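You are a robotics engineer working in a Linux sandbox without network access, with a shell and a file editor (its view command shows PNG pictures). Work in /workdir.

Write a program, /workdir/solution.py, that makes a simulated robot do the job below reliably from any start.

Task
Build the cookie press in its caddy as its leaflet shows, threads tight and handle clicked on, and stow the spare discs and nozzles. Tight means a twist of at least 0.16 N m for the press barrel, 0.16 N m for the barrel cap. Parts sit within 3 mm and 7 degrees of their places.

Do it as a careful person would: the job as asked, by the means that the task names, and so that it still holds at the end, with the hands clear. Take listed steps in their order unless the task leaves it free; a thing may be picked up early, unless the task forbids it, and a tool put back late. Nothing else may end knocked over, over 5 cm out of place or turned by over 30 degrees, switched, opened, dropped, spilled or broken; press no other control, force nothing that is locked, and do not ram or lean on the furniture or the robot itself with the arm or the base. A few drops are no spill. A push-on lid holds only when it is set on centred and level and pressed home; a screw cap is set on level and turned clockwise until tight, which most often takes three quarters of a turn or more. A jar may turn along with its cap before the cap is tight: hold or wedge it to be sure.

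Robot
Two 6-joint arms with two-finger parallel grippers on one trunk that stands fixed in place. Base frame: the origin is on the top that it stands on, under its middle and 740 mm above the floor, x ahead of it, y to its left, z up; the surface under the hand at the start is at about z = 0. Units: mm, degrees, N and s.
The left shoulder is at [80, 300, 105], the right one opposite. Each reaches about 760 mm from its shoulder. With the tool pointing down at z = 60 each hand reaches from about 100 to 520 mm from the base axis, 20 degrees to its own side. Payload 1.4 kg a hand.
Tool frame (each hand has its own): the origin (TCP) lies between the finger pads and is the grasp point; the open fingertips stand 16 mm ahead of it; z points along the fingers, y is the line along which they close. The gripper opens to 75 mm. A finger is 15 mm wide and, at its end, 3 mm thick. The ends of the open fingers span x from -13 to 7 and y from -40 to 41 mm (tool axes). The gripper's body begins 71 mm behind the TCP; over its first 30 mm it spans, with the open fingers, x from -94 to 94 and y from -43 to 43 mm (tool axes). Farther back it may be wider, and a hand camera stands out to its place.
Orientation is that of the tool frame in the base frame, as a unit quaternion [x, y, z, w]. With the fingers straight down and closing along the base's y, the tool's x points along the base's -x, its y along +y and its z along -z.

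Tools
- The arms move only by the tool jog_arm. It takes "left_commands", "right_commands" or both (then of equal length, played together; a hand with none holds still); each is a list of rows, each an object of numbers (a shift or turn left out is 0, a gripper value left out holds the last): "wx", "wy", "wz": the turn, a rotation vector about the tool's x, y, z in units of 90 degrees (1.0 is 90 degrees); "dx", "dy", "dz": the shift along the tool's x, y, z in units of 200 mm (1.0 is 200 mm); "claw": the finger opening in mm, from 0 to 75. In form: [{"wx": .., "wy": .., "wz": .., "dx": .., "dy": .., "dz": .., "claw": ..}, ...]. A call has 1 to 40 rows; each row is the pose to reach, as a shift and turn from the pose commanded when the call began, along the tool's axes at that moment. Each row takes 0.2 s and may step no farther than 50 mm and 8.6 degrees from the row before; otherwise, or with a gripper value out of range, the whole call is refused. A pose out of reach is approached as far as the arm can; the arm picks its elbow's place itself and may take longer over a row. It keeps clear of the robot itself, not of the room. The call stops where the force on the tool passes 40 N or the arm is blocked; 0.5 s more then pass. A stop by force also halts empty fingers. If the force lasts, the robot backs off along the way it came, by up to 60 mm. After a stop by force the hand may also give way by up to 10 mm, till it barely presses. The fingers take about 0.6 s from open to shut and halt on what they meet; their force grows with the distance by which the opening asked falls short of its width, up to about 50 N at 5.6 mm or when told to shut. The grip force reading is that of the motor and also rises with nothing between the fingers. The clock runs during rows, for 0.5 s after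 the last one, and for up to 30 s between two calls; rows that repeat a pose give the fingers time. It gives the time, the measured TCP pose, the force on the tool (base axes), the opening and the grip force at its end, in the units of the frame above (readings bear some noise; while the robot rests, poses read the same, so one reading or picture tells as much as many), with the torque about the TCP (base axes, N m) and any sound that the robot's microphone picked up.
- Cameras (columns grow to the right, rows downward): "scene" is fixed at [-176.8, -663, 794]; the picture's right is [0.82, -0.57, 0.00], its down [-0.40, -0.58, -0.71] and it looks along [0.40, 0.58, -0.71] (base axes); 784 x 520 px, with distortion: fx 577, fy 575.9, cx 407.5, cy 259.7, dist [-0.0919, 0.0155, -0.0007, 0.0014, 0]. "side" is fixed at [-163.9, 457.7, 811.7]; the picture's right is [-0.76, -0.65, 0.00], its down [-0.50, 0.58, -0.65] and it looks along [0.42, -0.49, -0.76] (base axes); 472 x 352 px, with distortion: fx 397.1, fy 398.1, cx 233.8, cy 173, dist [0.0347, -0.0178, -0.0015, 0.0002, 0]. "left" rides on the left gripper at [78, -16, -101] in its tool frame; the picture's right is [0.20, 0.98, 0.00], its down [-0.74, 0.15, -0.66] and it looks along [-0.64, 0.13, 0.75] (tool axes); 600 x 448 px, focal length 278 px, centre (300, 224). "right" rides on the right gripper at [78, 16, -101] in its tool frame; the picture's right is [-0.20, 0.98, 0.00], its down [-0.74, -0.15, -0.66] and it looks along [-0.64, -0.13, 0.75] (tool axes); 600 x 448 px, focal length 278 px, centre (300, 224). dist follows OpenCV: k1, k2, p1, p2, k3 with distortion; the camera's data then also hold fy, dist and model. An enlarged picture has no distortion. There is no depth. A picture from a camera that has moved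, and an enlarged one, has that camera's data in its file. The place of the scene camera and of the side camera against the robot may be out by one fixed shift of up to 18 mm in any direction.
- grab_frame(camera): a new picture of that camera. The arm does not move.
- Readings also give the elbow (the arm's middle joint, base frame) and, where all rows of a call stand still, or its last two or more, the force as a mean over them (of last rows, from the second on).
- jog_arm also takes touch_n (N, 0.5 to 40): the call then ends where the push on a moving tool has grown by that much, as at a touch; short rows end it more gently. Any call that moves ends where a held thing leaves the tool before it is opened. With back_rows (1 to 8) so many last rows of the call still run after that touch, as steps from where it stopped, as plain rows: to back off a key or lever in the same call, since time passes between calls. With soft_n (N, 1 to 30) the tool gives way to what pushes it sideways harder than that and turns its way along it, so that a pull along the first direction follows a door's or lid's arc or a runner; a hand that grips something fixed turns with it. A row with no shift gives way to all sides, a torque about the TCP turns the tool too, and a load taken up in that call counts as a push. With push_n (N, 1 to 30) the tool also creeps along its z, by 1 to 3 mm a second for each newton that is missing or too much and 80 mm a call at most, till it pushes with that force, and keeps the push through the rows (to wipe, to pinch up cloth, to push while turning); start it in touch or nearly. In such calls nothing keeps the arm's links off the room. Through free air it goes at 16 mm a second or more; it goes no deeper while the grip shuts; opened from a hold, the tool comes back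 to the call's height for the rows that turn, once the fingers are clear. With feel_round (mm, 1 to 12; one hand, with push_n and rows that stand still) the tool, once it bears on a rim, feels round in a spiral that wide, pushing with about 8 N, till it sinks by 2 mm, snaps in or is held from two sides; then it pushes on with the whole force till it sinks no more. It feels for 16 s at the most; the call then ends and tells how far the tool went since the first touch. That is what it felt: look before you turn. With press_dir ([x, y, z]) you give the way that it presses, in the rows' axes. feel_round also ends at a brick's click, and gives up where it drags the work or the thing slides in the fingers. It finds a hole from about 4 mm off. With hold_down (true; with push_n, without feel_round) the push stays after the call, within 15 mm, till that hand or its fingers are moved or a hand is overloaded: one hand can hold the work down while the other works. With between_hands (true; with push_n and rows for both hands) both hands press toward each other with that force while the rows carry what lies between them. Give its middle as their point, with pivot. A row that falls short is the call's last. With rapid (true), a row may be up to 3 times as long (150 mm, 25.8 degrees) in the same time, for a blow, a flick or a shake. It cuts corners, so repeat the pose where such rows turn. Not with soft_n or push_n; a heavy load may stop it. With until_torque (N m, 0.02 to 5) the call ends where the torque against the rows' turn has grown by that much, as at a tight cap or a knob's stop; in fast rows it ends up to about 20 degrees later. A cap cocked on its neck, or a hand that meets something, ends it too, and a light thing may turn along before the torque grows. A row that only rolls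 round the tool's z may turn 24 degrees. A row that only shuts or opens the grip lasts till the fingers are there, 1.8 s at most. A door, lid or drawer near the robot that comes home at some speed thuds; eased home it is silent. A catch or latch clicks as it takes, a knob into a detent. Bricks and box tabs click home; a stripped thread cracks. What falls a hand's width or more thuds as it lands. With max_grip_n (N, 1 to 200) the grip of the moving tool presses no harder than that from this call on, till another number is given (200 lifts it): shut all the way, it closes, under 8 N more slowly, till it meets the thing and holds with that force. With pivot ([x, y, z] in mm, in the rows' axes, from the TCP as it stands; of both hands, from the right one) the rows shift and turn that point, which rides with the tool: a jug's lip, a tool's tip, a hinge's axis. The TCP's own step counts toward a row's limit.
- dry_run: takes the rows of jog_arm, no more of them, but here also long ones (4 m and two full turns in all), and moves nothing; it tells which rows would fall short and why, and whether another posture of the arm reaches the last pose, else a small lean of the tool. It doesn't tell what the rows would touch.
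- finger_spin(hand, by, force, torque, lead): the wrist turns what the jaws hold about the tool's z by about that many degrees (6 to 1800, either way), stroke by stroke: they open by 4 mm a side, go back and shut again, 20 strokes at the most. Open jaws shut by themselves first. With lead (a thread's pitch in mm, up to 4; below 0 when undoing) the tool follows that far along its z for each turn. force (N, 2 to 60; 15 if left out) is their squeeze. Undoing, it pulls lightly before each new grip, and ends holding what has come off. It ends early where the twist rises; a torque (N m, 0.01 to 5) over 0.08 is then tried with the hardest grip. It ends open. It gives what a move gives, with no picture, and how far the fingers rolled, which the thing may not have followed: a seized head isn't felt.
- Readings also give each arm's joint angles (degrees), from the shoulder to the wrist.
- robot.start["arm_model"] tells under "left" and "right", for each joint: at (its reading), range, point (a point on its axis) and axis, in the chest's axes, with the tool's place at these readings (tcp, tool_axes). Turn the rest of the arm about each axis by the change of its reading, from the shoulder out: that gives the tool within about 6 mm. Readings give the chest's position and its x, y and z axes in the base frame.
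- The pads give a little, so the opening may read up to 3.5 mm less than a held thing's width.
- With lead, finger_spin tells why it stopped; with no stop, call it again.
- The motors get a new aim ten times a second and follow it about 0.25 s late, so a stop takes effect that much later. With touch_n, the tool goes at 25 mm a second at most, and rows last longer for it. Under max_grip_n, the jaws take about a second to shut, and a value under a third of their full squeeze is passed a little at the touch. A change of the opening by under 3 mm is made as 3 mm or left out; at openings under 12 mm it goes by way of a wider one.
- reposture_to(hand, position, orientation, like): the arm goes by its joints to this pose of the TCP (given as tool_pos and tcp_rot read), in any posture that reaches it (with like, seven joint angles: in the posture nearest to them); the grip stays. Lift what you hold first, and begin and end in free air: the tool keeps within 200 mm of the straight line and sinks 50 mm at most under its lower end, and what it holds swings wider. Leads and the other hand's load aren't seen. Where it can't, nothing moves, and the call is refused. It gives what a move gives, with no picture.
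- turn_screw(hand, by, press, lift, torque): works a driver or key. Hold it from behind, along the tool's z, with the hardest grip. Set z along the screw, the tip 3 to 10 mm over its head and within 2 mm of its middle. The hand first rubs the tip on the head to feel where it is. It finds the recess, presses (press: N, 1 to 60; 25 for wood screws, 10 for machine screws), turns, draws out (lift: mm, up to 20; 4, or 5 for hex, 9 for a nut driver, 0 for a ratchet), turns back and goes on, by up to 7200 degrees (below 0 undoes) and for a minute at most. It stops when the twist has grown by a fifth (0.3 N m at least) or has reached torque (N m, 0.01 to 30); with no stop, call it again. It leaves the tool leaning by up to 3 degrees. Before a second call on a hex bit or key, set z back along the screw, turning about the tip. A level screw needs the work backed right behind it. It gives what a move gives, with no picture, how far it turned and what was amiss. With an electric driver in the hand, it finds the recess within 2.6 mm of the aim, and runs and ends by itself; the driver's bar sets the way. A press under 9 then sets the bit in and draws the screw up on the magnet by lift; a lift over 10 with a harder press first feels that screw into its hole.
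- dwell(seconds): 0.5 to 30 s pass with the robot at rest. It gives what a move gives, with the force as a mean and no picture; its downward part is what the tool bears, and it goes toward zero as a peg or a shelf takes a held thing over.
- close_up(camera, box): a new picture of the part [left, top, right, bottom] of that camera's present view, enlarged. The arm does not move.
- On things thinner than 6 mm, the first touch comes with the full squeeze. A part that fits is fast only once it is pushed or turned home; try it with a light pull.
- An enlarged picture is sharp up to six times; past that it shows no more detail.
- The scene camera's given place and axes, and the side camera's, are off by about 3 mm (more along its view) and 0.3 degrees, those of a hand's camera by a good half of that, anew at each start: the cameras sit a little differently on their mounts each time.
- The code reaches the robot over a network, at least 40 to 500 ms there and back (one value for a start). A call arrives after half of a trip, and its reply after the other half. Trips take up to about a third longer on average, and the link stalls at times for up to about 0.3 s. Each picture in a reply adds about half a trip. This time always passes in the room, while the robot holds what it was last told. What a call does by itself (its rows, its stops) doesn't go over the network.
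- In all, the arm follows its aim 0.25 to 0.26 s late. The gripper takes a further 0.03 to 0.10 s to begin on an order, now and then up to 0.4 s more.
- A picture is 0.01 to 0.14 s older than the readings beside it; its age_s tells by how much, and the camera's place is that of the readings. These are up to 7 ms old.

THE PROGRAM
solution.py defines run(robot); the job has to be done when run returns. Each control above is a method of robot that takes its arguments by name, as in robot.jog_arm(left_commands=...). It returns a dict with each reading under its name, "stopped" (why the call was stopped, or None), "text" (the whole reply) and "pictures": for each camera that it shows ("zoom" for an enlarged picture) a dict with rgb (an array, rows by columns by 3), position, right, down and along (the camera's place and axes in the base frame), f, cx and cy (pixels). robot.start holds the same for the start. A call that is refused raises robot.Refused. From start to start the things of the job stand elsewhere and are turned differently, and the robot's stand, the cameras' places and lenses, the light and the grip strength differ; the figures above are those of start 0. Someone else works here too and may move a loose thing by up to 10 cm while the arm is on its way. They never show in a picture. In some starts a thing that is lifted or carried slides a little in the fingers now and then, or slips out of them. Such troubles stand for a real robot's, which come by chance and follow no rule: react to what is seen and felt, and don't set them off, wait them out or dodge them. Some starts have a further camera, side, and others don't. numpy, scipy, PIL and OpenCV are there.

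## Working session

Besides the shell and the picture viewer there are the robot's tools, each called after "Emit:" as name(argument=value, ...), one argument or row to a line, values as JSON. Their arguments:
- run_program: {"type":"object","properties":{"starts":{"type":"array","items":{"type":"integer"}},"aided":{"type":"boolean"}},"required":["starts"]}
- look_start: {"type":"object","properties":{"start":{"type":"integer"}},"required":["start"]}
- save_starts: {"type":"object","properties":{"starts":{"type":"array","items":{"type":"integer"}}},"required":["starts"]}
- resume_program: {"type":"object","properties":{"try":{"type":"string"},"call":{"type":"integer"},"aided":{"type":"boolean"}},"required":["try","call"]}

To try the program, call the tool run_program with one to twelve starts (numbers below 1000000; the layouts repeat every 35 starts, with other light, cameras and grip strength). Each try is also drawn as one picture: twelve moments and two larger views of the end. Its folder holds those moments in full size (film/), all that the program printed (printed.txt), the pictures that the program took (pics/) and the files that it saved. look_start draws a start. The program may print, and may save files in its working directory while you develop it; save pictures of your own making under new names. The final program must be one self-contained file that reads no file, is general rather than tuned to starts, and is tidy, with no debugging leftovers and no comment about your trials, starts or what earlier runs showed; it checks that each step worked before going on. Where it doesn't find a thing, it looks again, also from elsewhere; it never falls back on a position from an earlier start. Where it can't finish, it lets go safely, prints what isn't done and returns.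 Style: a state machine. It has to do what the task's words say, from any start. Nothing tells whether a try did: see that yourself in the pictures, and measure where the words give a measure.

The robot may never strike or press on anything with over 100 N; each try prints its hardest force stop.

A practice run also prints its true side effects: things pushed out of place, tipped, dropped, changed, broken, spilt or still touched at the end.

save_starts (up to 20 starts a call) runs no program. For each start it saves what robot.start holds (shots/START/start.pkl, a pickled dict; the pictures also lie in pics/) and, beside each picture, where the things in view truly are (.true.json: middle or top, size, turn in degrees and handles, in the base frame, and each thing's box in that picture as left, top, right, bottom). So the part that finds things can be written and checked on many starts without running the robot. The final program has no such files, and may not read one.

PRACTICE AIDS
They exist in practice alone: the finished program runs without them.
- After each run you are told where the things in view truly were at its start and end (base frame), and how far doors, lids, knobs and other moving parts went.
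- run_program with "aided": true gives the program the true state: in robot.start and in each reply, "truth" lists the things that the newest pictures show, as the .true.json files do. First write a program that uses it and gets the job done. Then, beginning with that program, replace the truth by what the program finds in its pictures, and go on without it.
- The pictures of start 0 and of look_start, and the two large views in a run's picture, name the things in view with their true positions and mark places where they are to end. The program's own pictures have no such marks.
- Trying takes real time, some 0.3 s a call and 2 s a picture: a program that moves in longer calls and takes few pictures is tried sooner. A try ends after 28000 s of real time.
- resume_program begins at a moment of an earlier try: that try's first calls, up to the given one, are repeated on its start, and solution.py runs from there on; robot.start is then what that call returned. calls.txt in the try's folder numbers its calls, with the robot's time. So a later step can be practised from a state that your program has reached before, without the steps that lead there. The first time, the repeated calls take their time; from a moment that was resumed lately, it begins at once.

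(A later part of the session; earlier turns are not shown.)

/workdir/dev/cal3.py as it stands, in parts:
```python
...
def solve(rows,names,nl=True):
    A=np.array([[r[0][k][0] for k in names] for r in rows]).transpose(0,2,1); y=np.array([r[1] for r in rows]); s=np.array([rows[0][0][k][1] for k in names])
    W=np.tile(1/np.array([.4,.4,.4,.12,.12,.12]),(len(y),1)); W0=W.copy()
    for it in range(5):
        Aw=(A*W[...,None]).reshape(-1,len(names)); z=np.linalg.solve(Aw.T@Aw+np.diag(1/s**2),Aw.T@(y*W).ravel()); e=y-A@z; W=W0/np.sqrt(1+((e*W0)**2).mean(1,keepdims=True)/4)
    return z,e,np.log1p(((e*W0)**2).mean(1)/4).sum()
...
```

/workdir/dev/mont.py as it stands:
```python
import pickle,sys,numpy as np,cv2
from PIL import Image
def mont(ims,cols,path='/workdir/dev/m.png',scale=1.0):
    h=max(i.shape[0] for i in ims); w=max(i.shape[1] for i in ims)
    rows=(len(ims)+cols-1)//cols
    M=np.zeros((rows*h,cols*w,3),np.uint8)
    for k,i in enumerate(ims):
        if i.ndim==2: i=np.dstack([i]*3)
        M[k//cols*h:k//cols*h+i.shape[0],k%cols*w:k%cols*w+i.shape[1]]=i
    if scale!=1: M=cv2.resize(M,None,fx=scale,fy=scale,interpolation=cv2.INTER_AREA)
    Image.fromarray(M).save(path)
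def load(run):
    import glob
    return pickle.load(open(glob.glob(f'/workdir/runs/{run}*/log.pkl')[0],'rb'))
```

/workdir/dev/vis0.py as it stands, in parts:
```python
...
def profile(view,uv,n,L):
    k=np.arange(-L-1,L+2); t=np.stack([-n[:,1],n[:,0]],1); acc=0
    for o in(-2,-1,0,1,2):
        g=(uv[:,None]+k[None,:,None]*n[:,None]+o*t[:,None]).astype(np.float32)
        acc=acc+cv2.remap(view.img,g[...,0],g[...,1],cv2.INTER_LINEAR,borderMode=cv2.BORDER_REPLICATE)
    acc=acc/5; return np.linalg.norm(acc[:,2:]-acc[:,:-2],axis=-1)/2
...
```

View /workdir/dev/m.png

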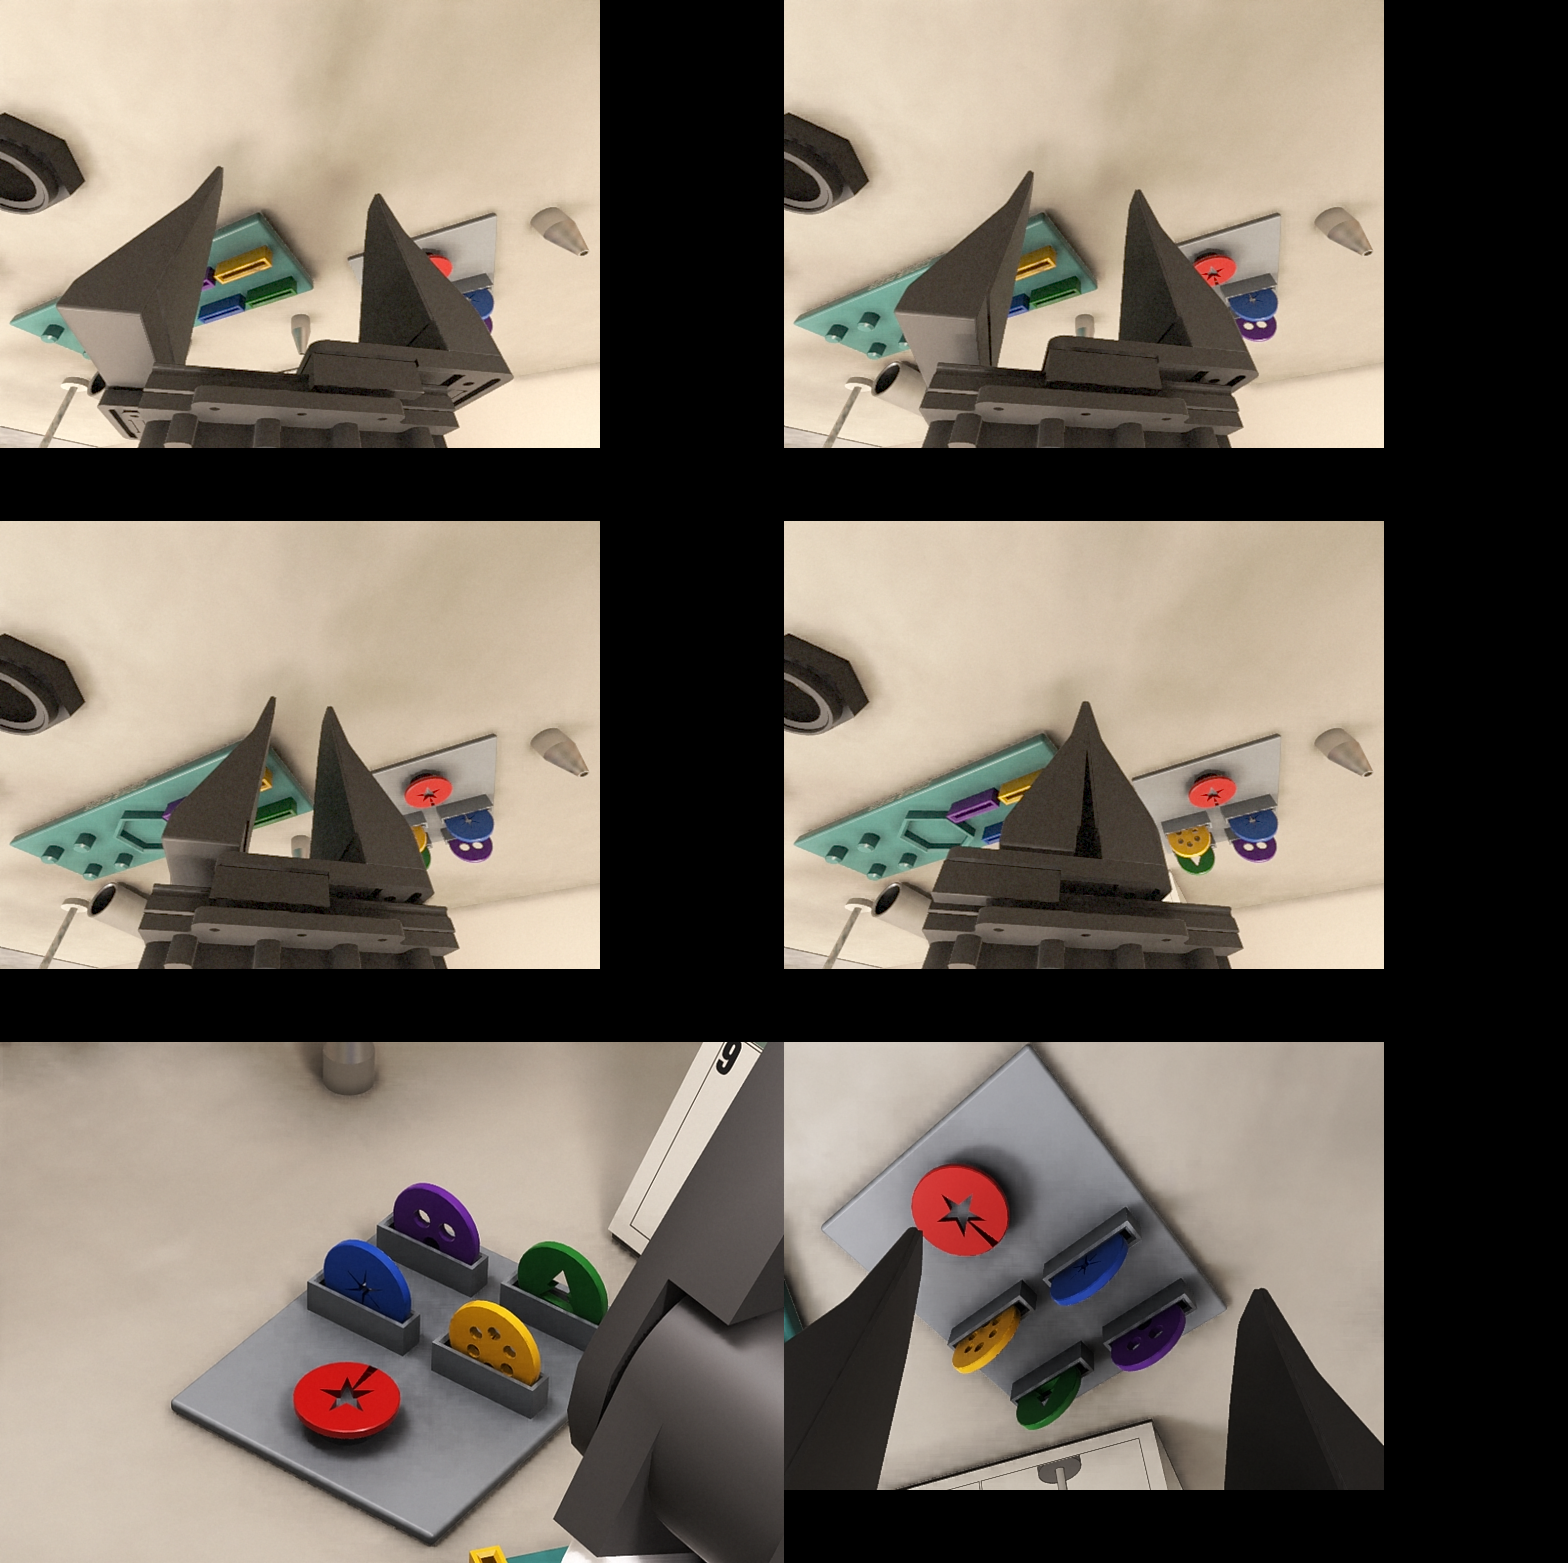

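```bash
mkdir -p /workdir/src; cd /workdir/src
cat > a_geom.py <<'EOF'
"""Builds the cookie press in its caddy and stows the spare discs and nozzles.

Lengths are in mm, angles in degrees and poses are 4 x 4 matrices in the base frame.
Things are found by fitting their edges in the pictures; the job itself is the state
machine in class Job at the end of this file.
"""
from collections import namedtuple

import cv2
import numpy as np
from scipy import ndimage
from scipy.optimize import least_squares
from scipy.spatial import ConvexHull
from scipy.spatial.transform import Rotation

# ---------------------------------------------------------------- poses

X, Y, Z = 0, 1, 2


def shift(x=0.0, y=0.0, z=0.0):
    offset = np.stack(np.broadcast_arrays(x, y, z), -1)
    pose = np.tile(np.eye(4), offset.shape[:-1] + (1, 1))
    pose[..., :3, 3] = offset
    return pose


def turn(axis, angle):
    angle = np.radians(angle)
    a, b = (axis + 1) % 3, (axis + 2) % 3
    pose = np.tile(np.eye(4), np.shape(angle) + (1, 1))
    pose[..., a, a] = pose[..., b, b] = np.cos(angle)
    pose[..., b, a], pose[..., a, b] = np.sin(angle), -np.sin(angle)
    return pose


def frame(axes, origin):
    pose = np.eye(4)
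    left, _, right = np.linalg.svd(axes)
    pose[:3, :3], pose[:3, 3] = left @ right, origin
    return pose


def invert(pose):
    return np.linalg.inv(pose)


def carry(pose, points):
    """The points of a frame, told in the frame that the pose is given in."""
    return np.asarray(points, float) @ np.swapaxes(pose[..., :3, :3], -1, -2) + pose[..., None, :3, 3]


def nudge(pose, twist):
    """Shifts the pose by twist[:3] and turns it about its origin by twist[3:]."""
    moved = pose.copy()
    moved[:3, :3] = Rotation.from_rotvec(np.radians(twist[3:])).as_matrix() @ pose[:3, :3]
    moved[:3, 3] += twist[:3]
    return moved


def twist_between(start, end):
    spin = Rotation.from_matrix(end[:3, :3] @ start[:3, :3].T).as_rotvec()
    return np.r_[end[:3, 3] - start[:3, 3], np.degrees(spin)]


def length(vector):
    return np.linalg.norm(vector, axis=-1)


def unit(vector):
    return vector / np.maximum(length(vector), 1e-9)[..., None]


def angle_between(a, b):
    return np.degrees(np.arccos(np.clip((unit(a) * unit(b)).sum(-1), -1, 1)))


def heading(vector):
    return np.degrees(np.arctan2(vector[..., 1], vector[..., 0]))


def wrap(angle, period=360.0):
    return (angle + period / 2) % period - period / 2


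def grid(*axes):
    return np.stack(np.meshgrid(*axes, indexing='ij'), -1).reshape(-1, len(axes))


EOF
cat > b_vision.py <<'EOF'
# ---------------------------------------------------------------- pictures and edge fitting

PAINTS = {
    'table': (180, 180, 180), 'teal': (68, 152, 155), 'green': (42, 125, 50), 'blue': (38, 85, 205),
    'yellow': (222, 190, 42), 'purple': (120, 55, 190), 'red': (190, 30, 32), 'black': (45, 45, 50),
    'slate': (125, 132, 145), 'grey': (140, 140, 140), 'white': (230, 230, 230), 'steel': (150, 150, 150),
}
PAINT_NAMES = list(PAINTS)
PAINT_RGB = np.array(list(PAINTS.values()), float)
GLOSSY = np.isin(PAINT_NAMES, ('grey', 'white', 'steel'))

Fit = namedtuple('Fit', 'pose match spread')


def tones(rgb):
    """Two hue channels and one of brightness, none of which depends on the exposure."""
    red, green, blue = np.moveaxis(rgb, -1, 0)
    total = red + green + blue + 30
    return np.stack([(red - green) / total, 0.58 * (2 * blue - red - green) / total,
                     0.25 * np.log(total)], -1).astype(np.float32)


class View:
    """A picture and the true pose of its camera."""

    def __init__(self, picture, pose):
        self.pose, self.eye = pose, pose[:3, 3]
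        self.rgb = cv2.GaussianBlur(picture['rgb'].astype(np.float32), (0, 0), 0.7)
        self.tones = tones(self.rgb)
        self.size = np.array(self.rgb.shape[1::-1])
        self.focal = np.array([picture['f'], picture.get('fy', picture['f'])])
        self.centre = np.array([picture['cx'], picture['cy']]) - 0.5
        self.distortion = np.array(picture.get('dist', np.zeros(5)), float)
        self.slopes = {}

    def project(self, points):
        local = (points - self.eye) @ self.pose[:3, :3]
        flat = np.clip(local[..., :2] / np.maximum(local[..., 2:], 1e-3), -1.5, 1.5)
        if self.distortion.any():
            k1, k2, p1, p2, k3 = self.distortion
            x, y, r2 = flat[..., 0], flat[..., 1], (flat * flat).sum(-1)
            gain = np.maximum(1 + r2 * (k1 + r2 * (k2 + r2 * k3)), 0.7)
            flat = np.stack([x * gain + 2 * p1 * x * y + p2 * (r2 + 2 * x * x),
                             y * gain + 2 * p2 * x * y + p1 * (r2 + 2 * y * y)], -1)
        return flat * self.focal + self.centre

    def rays(self, pixels):
        flat = ((np.asarray(pixels, float) - self.centre) / self.focal).reshape(-1, 1, 2)
        flat = cv2.undistortPoints(flat, np.eye(3), self.distortion)[:, 0]
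        return unit(np.c_[flat, np.ones(len(flat))] @ self.pose[:3, :3].T)

    def at_height(self, pixels, height):
        rays = self.rays(pixels)
        return self.eye + rays * ((height - self.eye[2]) / np.minimum(rays[:, 2:], -0.02))

    def holds(self, pixels, border=3):
        return ((pixels > border) & (pixels < self.size - 1 - border)).all(-1)

    def scale(self, point):
        """Pixels to the millimetre at that point."""
        return self.focal[0] / max((point - self.eye) @ self.pose[:3, 2], 30)

    def pick(self, image, pixels):
        spot = np.clip(pixels.round().astype(int), 0, self.size - 1)
        return image[spot[..., 1], spot[..., 0]]

    def slope(self, blur):
        if blur not in self.slopes:
            soft = cv2.GaussianBlur(self.tones, (0, 0), blur)
            slope = np.dstack([cv2.Sobel(soft, -1, 1, 0), cv2.Sobel(soft, -1, 0, 1)]) * (blur / 8)
            slope /= length(slope)[..., None] + 0.006
            slope[[0, -1]] = slope[:, [0, -1]] = 0
            self.slopes[blur] = slope
        return self.slopes[blur]


class Shape:
    """Edges to look for, convex solids that hide them and blocks for the arms to keep off."""

    def __init__(self):
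        self.points, self.tangents, self.cones, self.solids, self.blocks = [], [], [], [], []
        self.corners = np.zeros((0, 3))

    def line(self, start, end, step=6.0):
        count = max(int(length(end - start) / step), 1)
        self.points.append(start + (end - start) * np.linspace(0, 1, count + 2)[1:-1, None])
        self.tangents.append(np.tile(unit(end - start), (count, 1)))

    def loop(self, corners, step=6.0):
        for start, end in zip(corners, np.roll(corners, 1, 0)):
            self.line(start, end, step)

    def circle(self, radius, z, x=0.0, y=0.0):
        points = polygon(radius, z, int(10 + 1.2 * radius))
        self.points.append(points + [x, y, 0])
        self.tangents.append(np.cross([0, 0, 1], points) / radius)

    def cone(self, start, end, radii, step=4.0):
        """A round body, whose outline depends on where it is seen from."""
        start, end = np.array(start, float), np.array(end, float)
        self.cones.append((start, end, radii, max(int(length(end - start) / step), 2)))

    def solid(self, corners, paint):
        middle = corners.mean(0)
        faces = np.unique(ConvexHull(corners).equations.round(4), axis=0)
        self.solids.append((faces, middle, length(corners - middle).max(), PAINT_NAMES.index(paint)))
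        self.corners = np.vstack([self.corners, corners])
        self.low, self.high = self.corners.min(0), self.corners.max(0)
        self.middle, self.reach = (self.low + self.high) / 2, length(self.high - self.low) / 2

    def block(self, bottom, top, radius=0.0, half=(0.0, 0.0), at=(0.0, 0.0)):
        self.blocks.append((*at, (bottom + top) / 2, *half, (top - bottom) / 2, radius))

    def lathe(self, profile, paint, rims=None, x=0.0, y=0.0):
        """A convex turned body from its (radius, z) pairs."""
        for radius, z in profile if rims is None else [profile[i] for i in rims]:
            self.circle(radius, z, x, y)
        for (r0, z0), (r1, z1) in zip(profile, profile[1:]):
            self.cone((x, y, z0), (x, y, z1), (r0, r1))
        self.solid(np.vstack([polygon(r, z, 28) + [x, y, 0] for r, z in profile]), paint)

    def walls(self, loops, paint):
        """A closed wall whose cross section runs through the corners of the loops."""
        for i in range(len(loops[0])):
            self.solid(np.vstack([loop[[i - 1, i]] for loop in loops]), paint)

    def edges(self, eye):
        points, tangents = list(self.points), list(self.tangents)
        for start, end, (r0, r1), count in self.cones:
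            axis = unit(end - start)
            along = (eye - start) @ axis
            out = eye - start - along * axis
            cosine = (r0 + (r1 - r0) * along / length(end - start)) / max(length(out), 1e-9)
            for side in (1, -1) if abs(cosine) < 1 else ():
                spoke = cosine * unit(out) + side * np.sqrt(1 - cosine ** 2) * np.cross(axis, unit(out))
                a, b = start + r0 * spoke, end + r1 * spoke
                points.append(a + (b - a) * np.linspace(0, 1, count + 2)[1:-1, None])
                tangents.append(np.tile(unit(b - a), (count, 1)))
        return np.vstack(points), np.vstack(tangents)

    def distance(self, points):
        """Signed distance of points (in the shape's frame) from its blocks."""
        blocks = np.array(self.blocks)
        off = np.abs(points[..., None, :] - blocks[:, :3]) - blocks[:, 3:6]
        across = length(np.maximum(off[..., :2], 0)) + np.minimum(off[..., :2].max(-1), 0) - blocks[:, 6]
        outside = np.hypot(np.maximum(across, 0), np.maximum(off[..., 2], 0))
        return (outside + np.minimum(np.maximum(across, off[..., 2]), 0)).min(-1)


def polygon(radius, z, count, phase=0.0):
    angles = np.radians(phase + np.arange(count) * 360 / count)
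    return np.c_[radius * np.cos(angles), radius * np.sin(angles), np.full(count, z)]


def hexagon(apothem, z):
    return polygon(apothem / np.cos(np.pi / 6), z, 6, 30)


def rectangle(half_x, half_y, z, x=0.0, y=0.0):
    return np.array([[-1, -1, 0], [1, -1, 0], [1, 1, 0], [-1, 1, 0]]) * [half_x, half_y, 0] + [x, y, float(z)]


def cast(scene, eye, rays):
    """How far unit rays go in a scene of (shape, pose), and the paint and light where they end."""
    far, paint, light = np.full(len(rays), np.inf), np.zeros(len(rays), int), np.ones(len(rays))
    for shape, pose in scene:
        origin, local = (eye - pose[:3, 3]) @ pose[:3, :3], rays @ pose[:3, :3]
        to_middle = shape.middle - origin
        if not (to_middle @ to_middle - (local @ to_middle) ** 2 < shape.reach ** 2).any():
            continue
        for faces, middle, radius, coat in shape.solids:
            to_middle = middle - origin
            near = np.flatnonzero(to_middle @ to_middle - (local @ to_middle) ** 2 < radius ** 2)
            if not len(near):
                continue
            slant = local[near] @ faces[:, :3].T
            depth = -(faces[:, :3] @ origin + faces[:, 3]) / np.where(np.abs(slant) < 1e-9, 1e-9, slant)
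            inward = np.where(slant <= -1e-9, depth, -1e9)
            enter, leave = inward.max(1), np.where(slant > -1e-9, depth, 1e9).min(1)
            hit = (enter > 0) & (enter < leave) & (enter < far[near])
            upward = faces[inward[hit].argmax(1), :3] @ pose[2, :3]
            near = near[hit]
            far[near], paint[near], light[near] = enter[hit], coat, 0.5 + 0.5 * np.clip(upward, 0, 1)
    return far, paint, light


def outline(shape, pose, view, scene):
    """The shape's edge points that the view should show, with their normals and changes of tone."""
    points, tangents = shape.edges((view.eye - pose[:3, 3]) @ pose[:3, :3])
    pixels = view.project(carry(pose, points))
    framed = view.holds(pixels)
    points, tangents, pixels = points[framed], tangents[framed] @ pose[:3, :3].T, pixels[framed]
    places = carry(pose, points)
    rays, depth = unit(places - view.eye), length(places - view.eye)
    aside = unit(np.cross(rays, tangents))
    step = np.maximum(1.2 / view.focal[0], 0.3 / depth)
    probes = unit(np.vstack([rays - step[:, None] * aside, rays + step[:, None] * aside]))
    far, paint, light = cast([(shape, pose)] + scene, view.eye, probes)
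    before, after = tones(PAINT_RGB[paint] * light[:, None]).reshape(2, -1, 3)
    glossy = GLOSSY[paint].reshape(2, -1).any(0)
    normals = unit(view.project(places + 0.1 * tangents) - pixels) @ [[0, 1], [-1, 0]]
    normals *= np.sign(((view.project(places + 0.1 * aside) - pixels) * normals).sum(1))[:, None]
    shown = far.reshape(2, -1).max(0) > depth * (1 - 2 * step) - 1.5
    shown &= glossy | (length(after - before) > 0.05)
    change = np.where(glossy[:, None], 0, unit(after - before))
    return points[shown], normals[shown], change[shown]


def nearest_edges(view, pixels, normals, change, width):
    """For each point the way along its normal to a fitting edge, and how sure that edge is."""
    span = int(np.ceil(2.5 * width))
    across = pixels[:, None] + np.arange(-span - 2, span + 3)[:, None] * normals[:, None]
    along = (normals @ [[0, 1], [-1, 0]])[:, None]
    rgb, tone = (np.mean([cv2.remap(image, (across + k * along).astype(np.float32), None, cv2.INTER_LINEAR,
                                    borderMode=cv2.BORDER_REPLICATE) for k in (-1.5, 0, 1.5)], 0)
                 for image in (view.rgb, view.tones))
    steep = length(rgb[:, 2:] - rgb[:, :-2]) / 2
    left, mid, right = steep[:, :-2], steep[:, 1:-1], steep[:, 2:]
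    peak = np.clip(0.5 * (left - right) / np.minimum(left - 2 * mid + right, -1e-6), -1, 1)
    offsets = np.arange(-span, span + 1) + peak
    agree = np.clip((unit(tone[:, 4:] - tone[:, :-4]) * change[:, None]).sum(-1), 0, 1) ** 3
    weight = ((mid >= left) & (mid > right)) * np.where(change.any(1)[:, None], agree, 1)
    weight = weight * mid ** 2 / (mid ** 2 + 36) * np.exp(-0.5 * (offsets / width) ** 2)
    total = weight.sum(1) + 1e-9
    return (weight * offsets).sum(1) / total, total / (total + 0.15)


def slide(shape, pose, view, scene, reach):
    """Slides the shape across the view to where its edges fit best; gives the score and the pose."""
    points, normals, change = outline(shape, pose, view, scene)
    if len(points) < 10:
        return -1.0, pose
    some = slice(None, None, max(1, len(points) // 120))
    places, normals, change = carry(pose, points[some]), normals[some], change[some]
    scale = view.scale(places.mean(0))
    step = max(1.5, reach * scale / 16)
    steps = np.arange(-16, 17) * step
    moves = grid(steps, steps)
    moves = moves[length(moves) <= reach * scale + 1]
    slope = view.pick(view.slope(round(1.6 * step) / 2), view.project(places) + moves[:, None])
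    across = slope[..., :3] * normals[:, :1] + slope[..., 3:] * normals[:, 1:]
    along = slope[..., 3:] * normals[:, :1] - slope[..., :3] * normals[:, 1:]
    fitting = np.where(change.any(-1), np.maximum((across * change).sum(-1), 0) ** 2, (across ** 2).sum(-1))
    score = (fitting - 0.5 * (along ** 2).sum(-1)).mean(1)
    return score.max(), shift(*view.pose[:3, :2] @ moves[score.argmax()] / scale) @ pose


def align(shape, start, views, scene, prior, leeway, axes=np.eye(3), widths=(7, 5, 3.5, 2.5, 1.7, 1.2, 1.0)):
    """Draws the shape onto its edges; leeway is how far the prior pose may be out, along and about the axes."""
    to_axes = np.kron(np.eye(2), axes.T) / np.asarray(leeway, float)[:, None]
    stiffness, pose = to_axes.T @ to_axes, start
    for width in widths:
        outlines = [(view, outline(shape, pose, view, scene)) for view in views]
        outlines = [(view, edges) for view, edges in outlines if len(edges[0])]
        if sum(len(edges[0]) for _, edges in outlines) < 12:
            return Fit(start, 0.0, invert(stiffness))
        for _ in range(3):
            normal, pull, sureness = stiffness, stiffness @ twist_between(pose, prior), []
            for view, (points, normals, change) in outlines:
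                places = carry(pose, points)
                pixels = view.project(places)
                offsets, sure = nearest_edges(view, pixels, normals, change, width)
                by_shift = np.stack([((view.project(places + 0.1 * way) - pixels) * normals).sum(1) * 10
                                     for way in np.eye(3)], 1)
                slopes = np.c_[by_shift, np.radians(np.cross(places - pose[:3, 3], by_shift))]
                weight = sure / (0.5 * width + 1.0) ** 2
                normal = normal + slopes.T @ (slopes * weight[:, None])
                pull = pull + slopes.T @ (weight * offsets)
                sureness.append(sure)
            pose = nudge(pose, np.linalg.solve(normal, pull))
    return Fit(pose, np.concatenate(sureness).mean(), invert(normal))


EOF
cat > c_shapes.py <<'EOF'
# ---------------------------------------------------------------- the parts

SLOTS = {'green': (-118, 24), 'blue': (-64, 24), 'yellow': (-118, -20), 'purple': (-64, -20)}
PEGS = [(x, y) for x in (66, 114) for y in (24, -22)]
HOLDERS = {'green': (32, 50), 'blue': (-28, 5), 'yellow': (32, 5), 'purple': (-28, 50)}
PEDESTAL = (0, -45)
DECK = 14.0


def plate(shape, half_x, half_y, top, rounding, paint):
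    inner = rectangle(half_x - rounding, half_y - rounding, top - rounding)
    for start, end in zip(inner, np.roll(inner, 1, 0)):
        shape.cone(start, end, (rounding, rounding), 8.0)
    lips = [rectangle(half_x - rounding + c, half_y - rounding + c, top - rounding + s)
            for c, s, _ in polygon(rounding, 0, 16)[:5]]
    shape.solid(np.vstack(lips + [rectangle(half_x, half_y, 1)]), paint)
    shape.block(0, top, half=(half_x, half_y))


def socket(shape, at, outer, inner, bottom, top, chamfer, paint):
    rim, foot = rectangle(*outer, top, *at), rectangle(*outer, bottom, *at)
    throat = rectangle(*inner, top - chamfer, *at)
    for loop in (rim, foot, throat):
        shape.loop(loop)
    for start, end in zip(rim, foot):
        shape.line(start, end)
    mouth = rectangle(inner[0] + chamfer, inner[1] + chamfer, top, *at)
    shape.walls([rim, foot, throat, mouth, rectangle(*inner, bottom, *at)], paint)
    shape.block(bottom, top, half=outer, at=at)


def caddy_shape():
    shape = Shape()
    plate(shape, 150, 50, DECK, 3, 'teal')
    for paint, at in SLOTS.items():
        socket(shape, at, (23.3, 5.45), (20.15, 2.35), DECK, 28, 1.5, paint)
    pocket = [hexagon(31.1, 23), hexagon(31.1, DECK), hexagon(26.4, 21), hexagon(26.4, DECK)]
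    for loop in pocket:
        shape.loop(loop, 5.0)
    shape.walls(pocket + [hexagon(28.4, 23)], 'teal')
    shape.block(DECK, 23, 35)
    for x, y in PEGS:
        shape.lathe([(7.4, DECK), (7.4, 26), (5.4, 28)], 'teal', (0, 1), x, y)
        shape.block(DECK, 28, 7.4, at=(x, y))
    return shape


def drainer_shape():
    shape = Shape()
    plate(shape, 62, 75, 6, 2, 'slate')
    for at in HOLDERS.values():
        socket(shape, at, (23.5, 5.5), (21.5, 3.5), 6, 20, 0.1, 'slate')
    shape.block(6, 16, 14, at=PEDESTAL)
    return shape


def disc_shape(paint):
    shape = Shape()
    shape.lathe([(20, -2), (20, 2)], paint)
    shape.block(-2, 2, 20)
    return shape


def nozzle_shape():
    shape = Shape()
    shape.lathe([(11, 0), (11, 16), (3.5, 40)], 'grey', (0, 2))
    shape.circle(2.55, 40)
    for bottom, top, radius in ((0, 20, 11), (20, 30, 8.5), (30, 40, 5.5)):
        shape.block(bottom, top, radius)
    return shape


def ring_shape():
    shape = Shape()
    foot, shoulder = hexagon(26, 0), hexagon(26, 19)
    for loop in (foot, shoulder):
        shape.loop(loop, 4.0)
    for start, end in zip(foot, shoulder):
        shape.line(start, end, 4.0)
    shape.solid(np.vstack([foot, shoulder]), 'black')
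    shape.lathe([(23.5, 19), (23.5, 28)], 'black')
    shape.block(0, 19, 28)
    shape.block(19, 28, 23.5)
    return shape


def barrel_shape():
    shape = Shape()
    shape.lathe([(27.5, 0), (27.5, 14)], 'steel')
    shape.lathe([(21.5, 14), (21.5, 125)], 'steel')
    shape.block(0, 14, 27.5)
    shape.block(14, 125, 21.5)
    return shape


def plunger_shape():
    shape = Shape()
    shape.lathe([(17, 0), (17, 8)], 'white')
    shape.lathe([(4.95, 8), (4.95, 158.5), (3.45, 160)], 'steel')
    shape.block(0, 8, 17)
    shape.block(8, 160, 5)
    return shape


def cap_shape():
    shape = Shape()
    shape.lathe([(26.5, 0), (26.5, 18)], 'black')
    shape.block(0, 18, 26.5)
    return shape


def handle_shape():
    shape = Shape()
    shape.lathe([(9.8, 0), (9.8, 16)], 'red', (0,))
    shape.lathe([(18, 16)] + [(14.5 + c, 23.5 + s) for c, s, _ in polygon(3.5, 0, 12)[:4]], 'red', (0, 1, 2, 3))
    shape.block(0, 16, 9.8)
    shape.block(16, 27, 18)
    return shape


EOF
cat > /workdir/dev/mk.sh <<'EOF'
#!/bin/bash
# mk.sh [extra dev files] -> solution.py ; always refreshes dev/sol.py (library only)
cd /workdir; cat src/*.py > dev/sol.py
cat dev/sol.py > solution.py; for f in "$@"; do cat dev/$f >> solution.py; done
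EOF
cat > /workdir/dev/util.py <<'EOF'
import os,pickle,glob,json
os.system('cat /workdir/src/*.py > /workdir/dev/sol.py')
from sol import *
from mont import mont,load
np.set_printoptions(suppress=True,linewidth=200,precision=2)
def campose(p): return frame(np.array([p['right'],p['down'],p['along']]).T,p['position'])
def rawview(p): return View(p,campose(p))
def readpose(r,h): return frame(Rotation.from_quat(r[h+'_tcp_rot']).as_matrix(),r[h+'_tool_pos'])
def overlay(items,v,scene=[],s=1,crop=None,gamma=0.7):
    im=(255*(np.clip(v.rgb,0,255)/255)**gamma).astype(np.uint8); D=[]
    for sh,T in items:
        P,n,e=outline(sh,T,v,[x for x in scene if x[1] is not T])
        if len(P): uv=v.project(carry(T,P)); D+=list(zip(uv,nearest_edges(v,uv,n,e,0.8)[1]>0.5))
    o=np.zeros(2)
    if crop and D:
        uv=np.array([d[0] for d in D]); c=(uv.max(0)+uv.min(0))/2; w=(uv.max(0)-uv.min(0)).max()+24; s=crop/w; o=c-w/2
        im=cv2.warpAffine(im,np.array([[s,0,-o[0]*s],[0,s,-o[1]*s]]),(crop,crop),flags=cv2.INTER_CUBIC)
    elif s!=1: im=cv2.warpAffine(im,np.array([[s,0,0],[0,s,0.]]),tuple((v.size*s).astype(int)),flags=cv2.INTER_CUBIC)
    for uv,ok in D: cv2.circle(im,tuple(((uv-o)*s*8).round().astype(int)),8,(0,255,0) if ok else (255,0,255),-1,cv2.LINE_AA,3)
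    return im
EOF
cd /workdir/dev; cat > t_dr.py <<'EOF'
from util import *
L={l['tag']:l for l in load('006')}
def dshape(d):
    sh=Shape(); plate(sh,d['hx'],d['hy'],d['b'],2,'slate')
    for at in [(x,y) for x in (d['x0'],d['x1']) for y in (d['y0'],d['y1'])]: socket(sh,at,(d['ol'],d['ow']),(d['il'],d['iw']),d['b'],d['t'],0.1,'slate')
    return sh
d=dict(hx=62,hy=75,b=6,x0=-28,x1=32,y0=5,y1=50,ol=23.5,ow=5.5,il=21.5,iw=3.5,t=20)
ims=[]
for k in('drainer','dr1'):
    v=rawview(L[k]['pic']); T=shift(391,92,0)@turn(Z,-73)
    sh=Shape(); plate(sh,62,75,6,2,'slate')
    discs=lambda T:[(disc_shape(c),T@shift(*at,26)@turn(X,90)) for c,at in HOLDERS.items()]+[(disc_shape('red'),T@shift(*PEDESTAL,18))]
    sc,T1=max((slide(sh,T@turn(Z,a),v,[],30) for a in range(-6,7,2)),key=lambda x:x[0])
    f=align(sh,T1,[v],discs(T1),T1,[15,15,15,3,3,3]); print(twist_between(T,f.pose),f.match); items=[(dshape(d),f.pose)]
    for s,D in discs(f.pose):
        sc,D1=slide(s,D,v,items[:1],8); g=align(s,D1,[v],items[:1],D,[5,5,.1,1,1,1]); print((invert(f.pose)@g.pose)[:3,3],g.match); items.append((s,g.pose))
    ims.append(overlay(items,v,items,crop=780))
mont(ims,2)
EOF
python t_dr.py
```

```text
[  8.53 -11.21  -5.93  -0.14   0.79   1.35] 0.6024008414450251
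[32.91 48.09 25.97] 0.758756398519573
[-27.8    2.88  25.97] 0.7829867122744578
[32.6   1.91 25.96] 0.7282371632852691
[-27.39  48.99  25.99] 0.8111135863516933
[  0.35 -48.54  17.95] 0.7307710931975077
[  8.19 -17.61   4.34  -1.09  -3.61   2.23] 0.6630239588910678
[30.36 50.15 26.05] 0.7290663830211821
[-29.98   5.08  26.06] 0.7304937351382058
[30.35  5.34 26.04] 0.7438587320454421
[-30.23  49.25  26.12] 0.7284651608999679
[ -1.18 -44.7   18.02] 0.6571711497161205
```

View /workdir/dev/m.png

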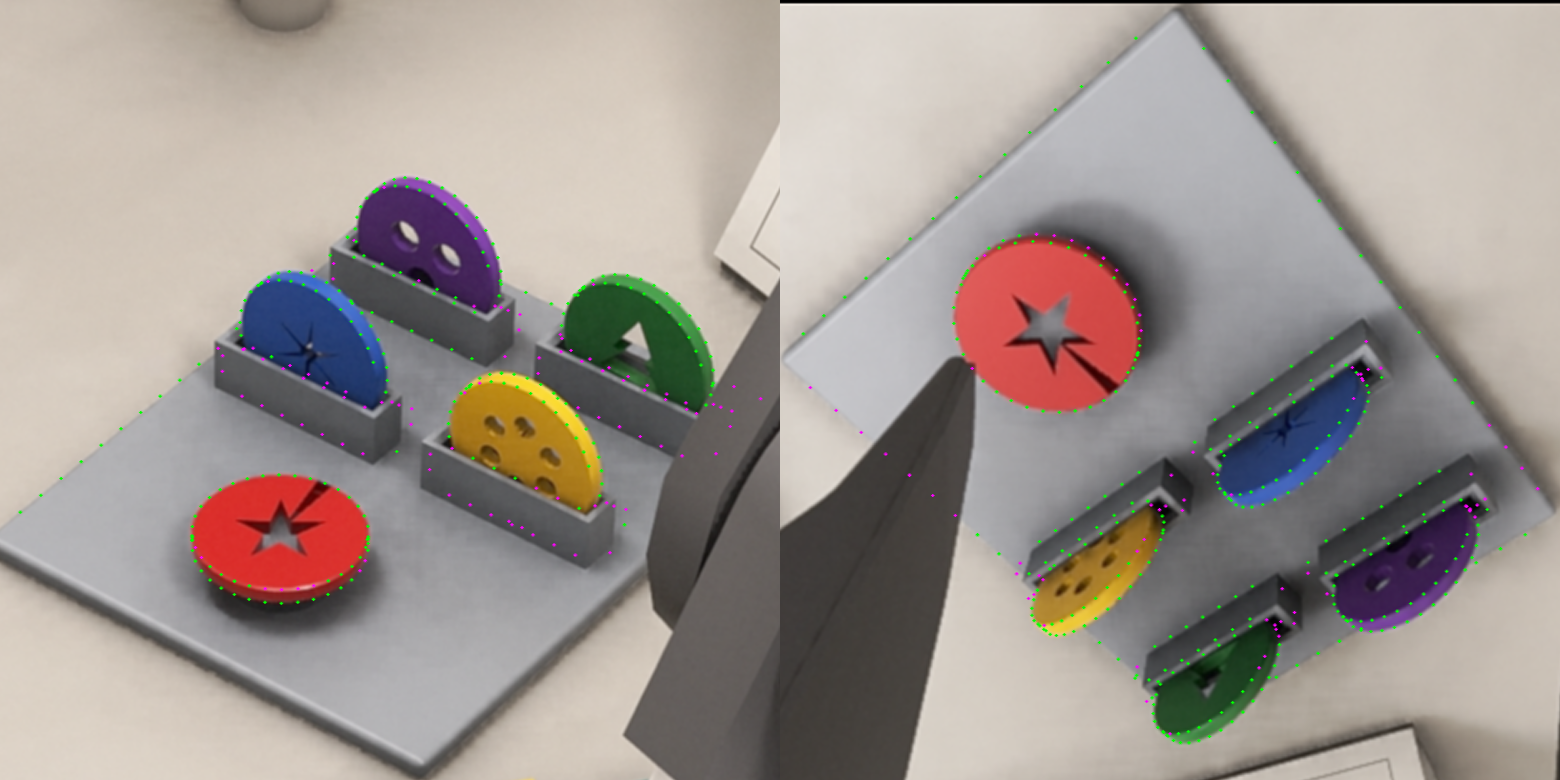

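```bash
cd /workdir/dev; cat >> util.py <<'EOF'
def score(sh,T,v,scene,w):
    P,n,e=outline(sh,T,v,scene)
    return nearest_edges(v,v.project(carry(T,P)),n,e,w)[1].mean() if len(P) else 0
def climb(f,d,keys,steps):
    "coordinate search; f(d) -> score"
    best=f(d)
    for st in steps:
        for k in keys:
            for sg in(1,-1):
                while True:
                    d2=dict(d); d2[k]+=sg*st; s=f(d2)
                    if s>best+1e-4: d,best=d2,s
                    else: break
    return d,best
EOF
cat > t_dr.py <<'EOF'
from util import *
L={l['tag']:l for l in load('006')}
def dshape(d):
    sh=Shape(); plate(sh,d['hx'],d['hy'],d['b'],2,'slate')
    for at in [(x,y) for x in (-d['x'],d['x']) for y in (d['y0'],d['y1'])]: socket(sh,at,(d['ol'],d['ow']),(d['il'],d['iw']),d['b'],d['t'],0.1,'slate')
    return sh
d=dict(hx=62,hy=75,b=6,x=30,y0=5,y1=50,ol=23.5,ow=5.5,il=21.5,iw=3.5,t=24)
V=[rawview(L[k]['pic']) for k in('drainer','dr1')]; T=shift(391,92,0)@turn(Z,-73)
Ts=[nudge(T,np.array(x)) for x in([8.53,-11.21,-5.93,-0.14,0.79,1.35],[8.19,-17.61,4.34,-1.09,-3.61,2.23])]
discs=lambda T:[(disc_shape(c),T@shift(np.sign(at[0])*30,at[1],26)@turn(X,90)) for c,at in HOLDERS.items()]+[(disc_shape('red'),T@shift(*PEDESTAL,18))]
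for w in(4,3,2,1.5):
    sh=dshape(d); Ts=[align(sh,T,[v],discs(T),T,[15,15,15,3,3,3],widths=(w*2,w)).pose for T,v in zip(Ts,V)]; D=[discs(T) for T in Ts]
    d,b=climb(lambda d:sum(score(dshape(d),T,v,s,w) for T,v,s in zip(Ts,V,D)),d,list(d),[w/4]); print({k:round(x,1) for k,x in d.items()},b)
ims=[]
for T,v in zip(Ts,V):
    items=[(dshape(d),T)]
    for s,D in discs(T):
        g=align(s,D,[v],items[:1],D,[5,5,.1,1,1,1]); print((invert(T)@g.pose)[:3,3],g.match); items.append((s,g.pose))
    ims.append(overlay(items,v,items,crop=600))
mont(ims,2)
for s in range(0,35,6):
    r=pickle.load(open(f'../shots/{s}/start.pkl','rb'))
    for h in('left','right'): M=invert(readpose(r,h))@campose(r['pictures'][h]); print(s,h,M[:3,3],M[:3,2],r['pictures'][h]['f'],r[h+'_opening'])
EOF
python t_dr.py
```

```text
{'hx': 65.0, 'hy': 73.0, 'b': 6, 'x': 29.0, 'y0': 5, 'y1': 50, 'ol': 23.5, 'ow': 5.5, 'il': 19.5, 'iw': 4.5, 't': 23.0} 1.6069715783004064
{'hx': 65.8, 'hy': 73.8, 'b': 5.2, 'x': 29.0, 'y0': 5, 'y1': 50, 'ol': 23.5, 'ow': 5.5, 'il': 19.5, 'iw': 4.5, 't': 22.2} 1.5724545257835854
{'hx': 65.8, 'hy': 73.8, 'b': 5.2, 'x': 29.0, 'y0': 5, 'y1': 49.5, 'ol': 24.0, 'ow': 5.5, 'il': 19.5, 'iw': 4.5, 't': 21.8} 1.5138619817087733
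{'hx': 66.1, 'hy': 73.8, 'b': 5.6, 'x': 29.4, 'y0': 5, 'y1': 49.1, 'ol': 24.0, 'ow': 5.5, 'il': 19.1, 'iw': 4.1, 't': 21.4} 1.4782688485016946
[32.21 51.7  25.96] 0.7847482394387001
[-31.     7.11  25.89] 0.7793446352875004
[30.18  7.29 25.9 ] 0.7806919800160861
[-28.87  51.39  25.95] 0.810189337219373
[ -3.43 -44.1   17.91] 0.6674580314081644
[30.25 49.1  26.05] 0.740207057476589
[-29.96   5.14  25.99] 0.7022404255919042
[30.05  5.11 25.99] 0.711142786725958
[-29.9   48.33  26.1 ] 0.7196363743388872
[ -1.17 -43.99  17.95] 0.6158811007674485
0 left [ 77.3  -16.1  -99.59] [-0.64  0.13  0.75] 278.2 75.0
0 right [  77.8    16.06 -101.2 ] [-0.64 -0.13  0.75] 278.2 75.0
6 left [ 78.12 -16.11 -99.48] [-0.64  0.14  0.75] 278.2 75.1
6 right [  77.14   16.22 -101.4 ] [-0.64 -0.13  0.75] 278.2 75.1
12 left [ 77.81 -16.2  -99.87] [-0.64  0.13  0.75] 278.2 75.0
12 right [  77.32   16.47 -101.  ] [-0.64 -0.13  0.75] 278.2 75.0
18 left [  77.32  -15.81 -100.08] [-0.64  0.13  0.75] 278.2 75.1
18 right [  77.66   15.96 -101.08] [-0.64 -0.13  0.75] 278.2 75.1
24 left [ 77.21 -15.8  -99.55] [-0.64  0.13  0.75] 278.2 75.0
24 right [  77.89   15.8  -101.25] [-0.64 -0.13  0.75] 278.2 75.0
30 left [ 77.73 -16.   -99.4 ] [-0.64  0.13  0.76] 278.2 75.0
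30 right [  77.54   15.77 -101.38] [-0.64 -0.13  0.76] 278.2 75.0
```

View /workdir/dev/m.png

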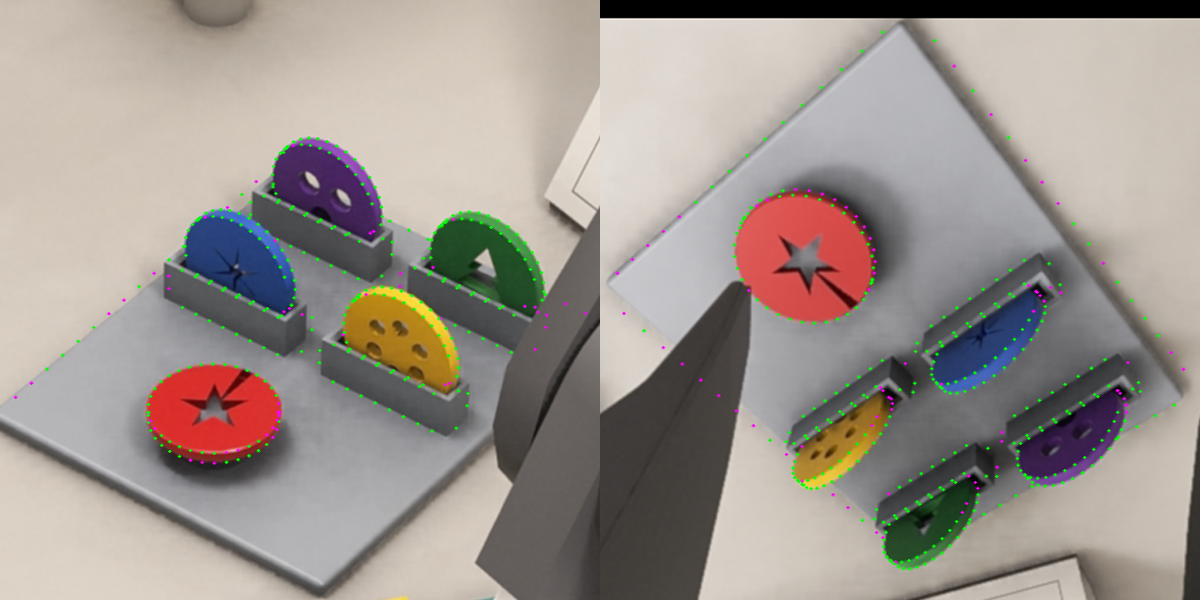

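```bash
cd /workdir/dev; cat > t_fi.py <<'EOF'
from util import *
L=load('008')
V=[View(l['pic'],invert(readpose(l['read'],'left'))@campose(l['pic'])) for l in L[:4]]; O=[l['read']['left_opening'] for l in L[:4]]
ims=[]
for v,o in zip(V,O):
    if o in(50.0,): continue
    s=3.2; x0,y0=(170 if o>60 else 190),150
    im=cv2.warpAffine((255*np.clip(v.rgb/110,0,1)**0.8).astype(np.uint8),np.array([[s,0,-x0*s],[0,s,-y0*s]]),(780,560),flags=cv2.INTER_CUBIC)
    for sg in(1,-1):
        for P in([(7,0,16),(7,0,-70)],[(7,0,16),(7,3,16),(7,8,-5),(7,18,-30),(7,28,-55)],[(7,0,16),(-4,0,16),(-14,0,0),(-33,0,-20),(-57,0,-40),(-85,0,-55)]):
            P=np.array(P,float); P[:,1]=sg*(P[:,1]+o/2); uv=(v.project(P)-[x0,y0])*s
            cv2.polylines(im,[uv.round().astype(np.int32)],False,(255,0,0),1,cv2.LINE_AA)
    ims.append(im)
L9=load('009'); print([(l['tag'],l['cam']) for l in L9]); ims.append((255*(L9[0]['pic']['rgb']/255)**0.6).astype(np.uint8))
mont(ims,2)
EOF
python t_fi.py
```

```text
[('f0', 'right'), ('z0', 'right'), ('own0', 'left'), ('f1', 'right'), ('z1', 'right'), ('own1', 'left'), ('f2', 'right'), ('z2', 'right'), ('own2', 'left'), ('f3', 'right'), ('z3', 'right'), ('own3', 'left')]
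```

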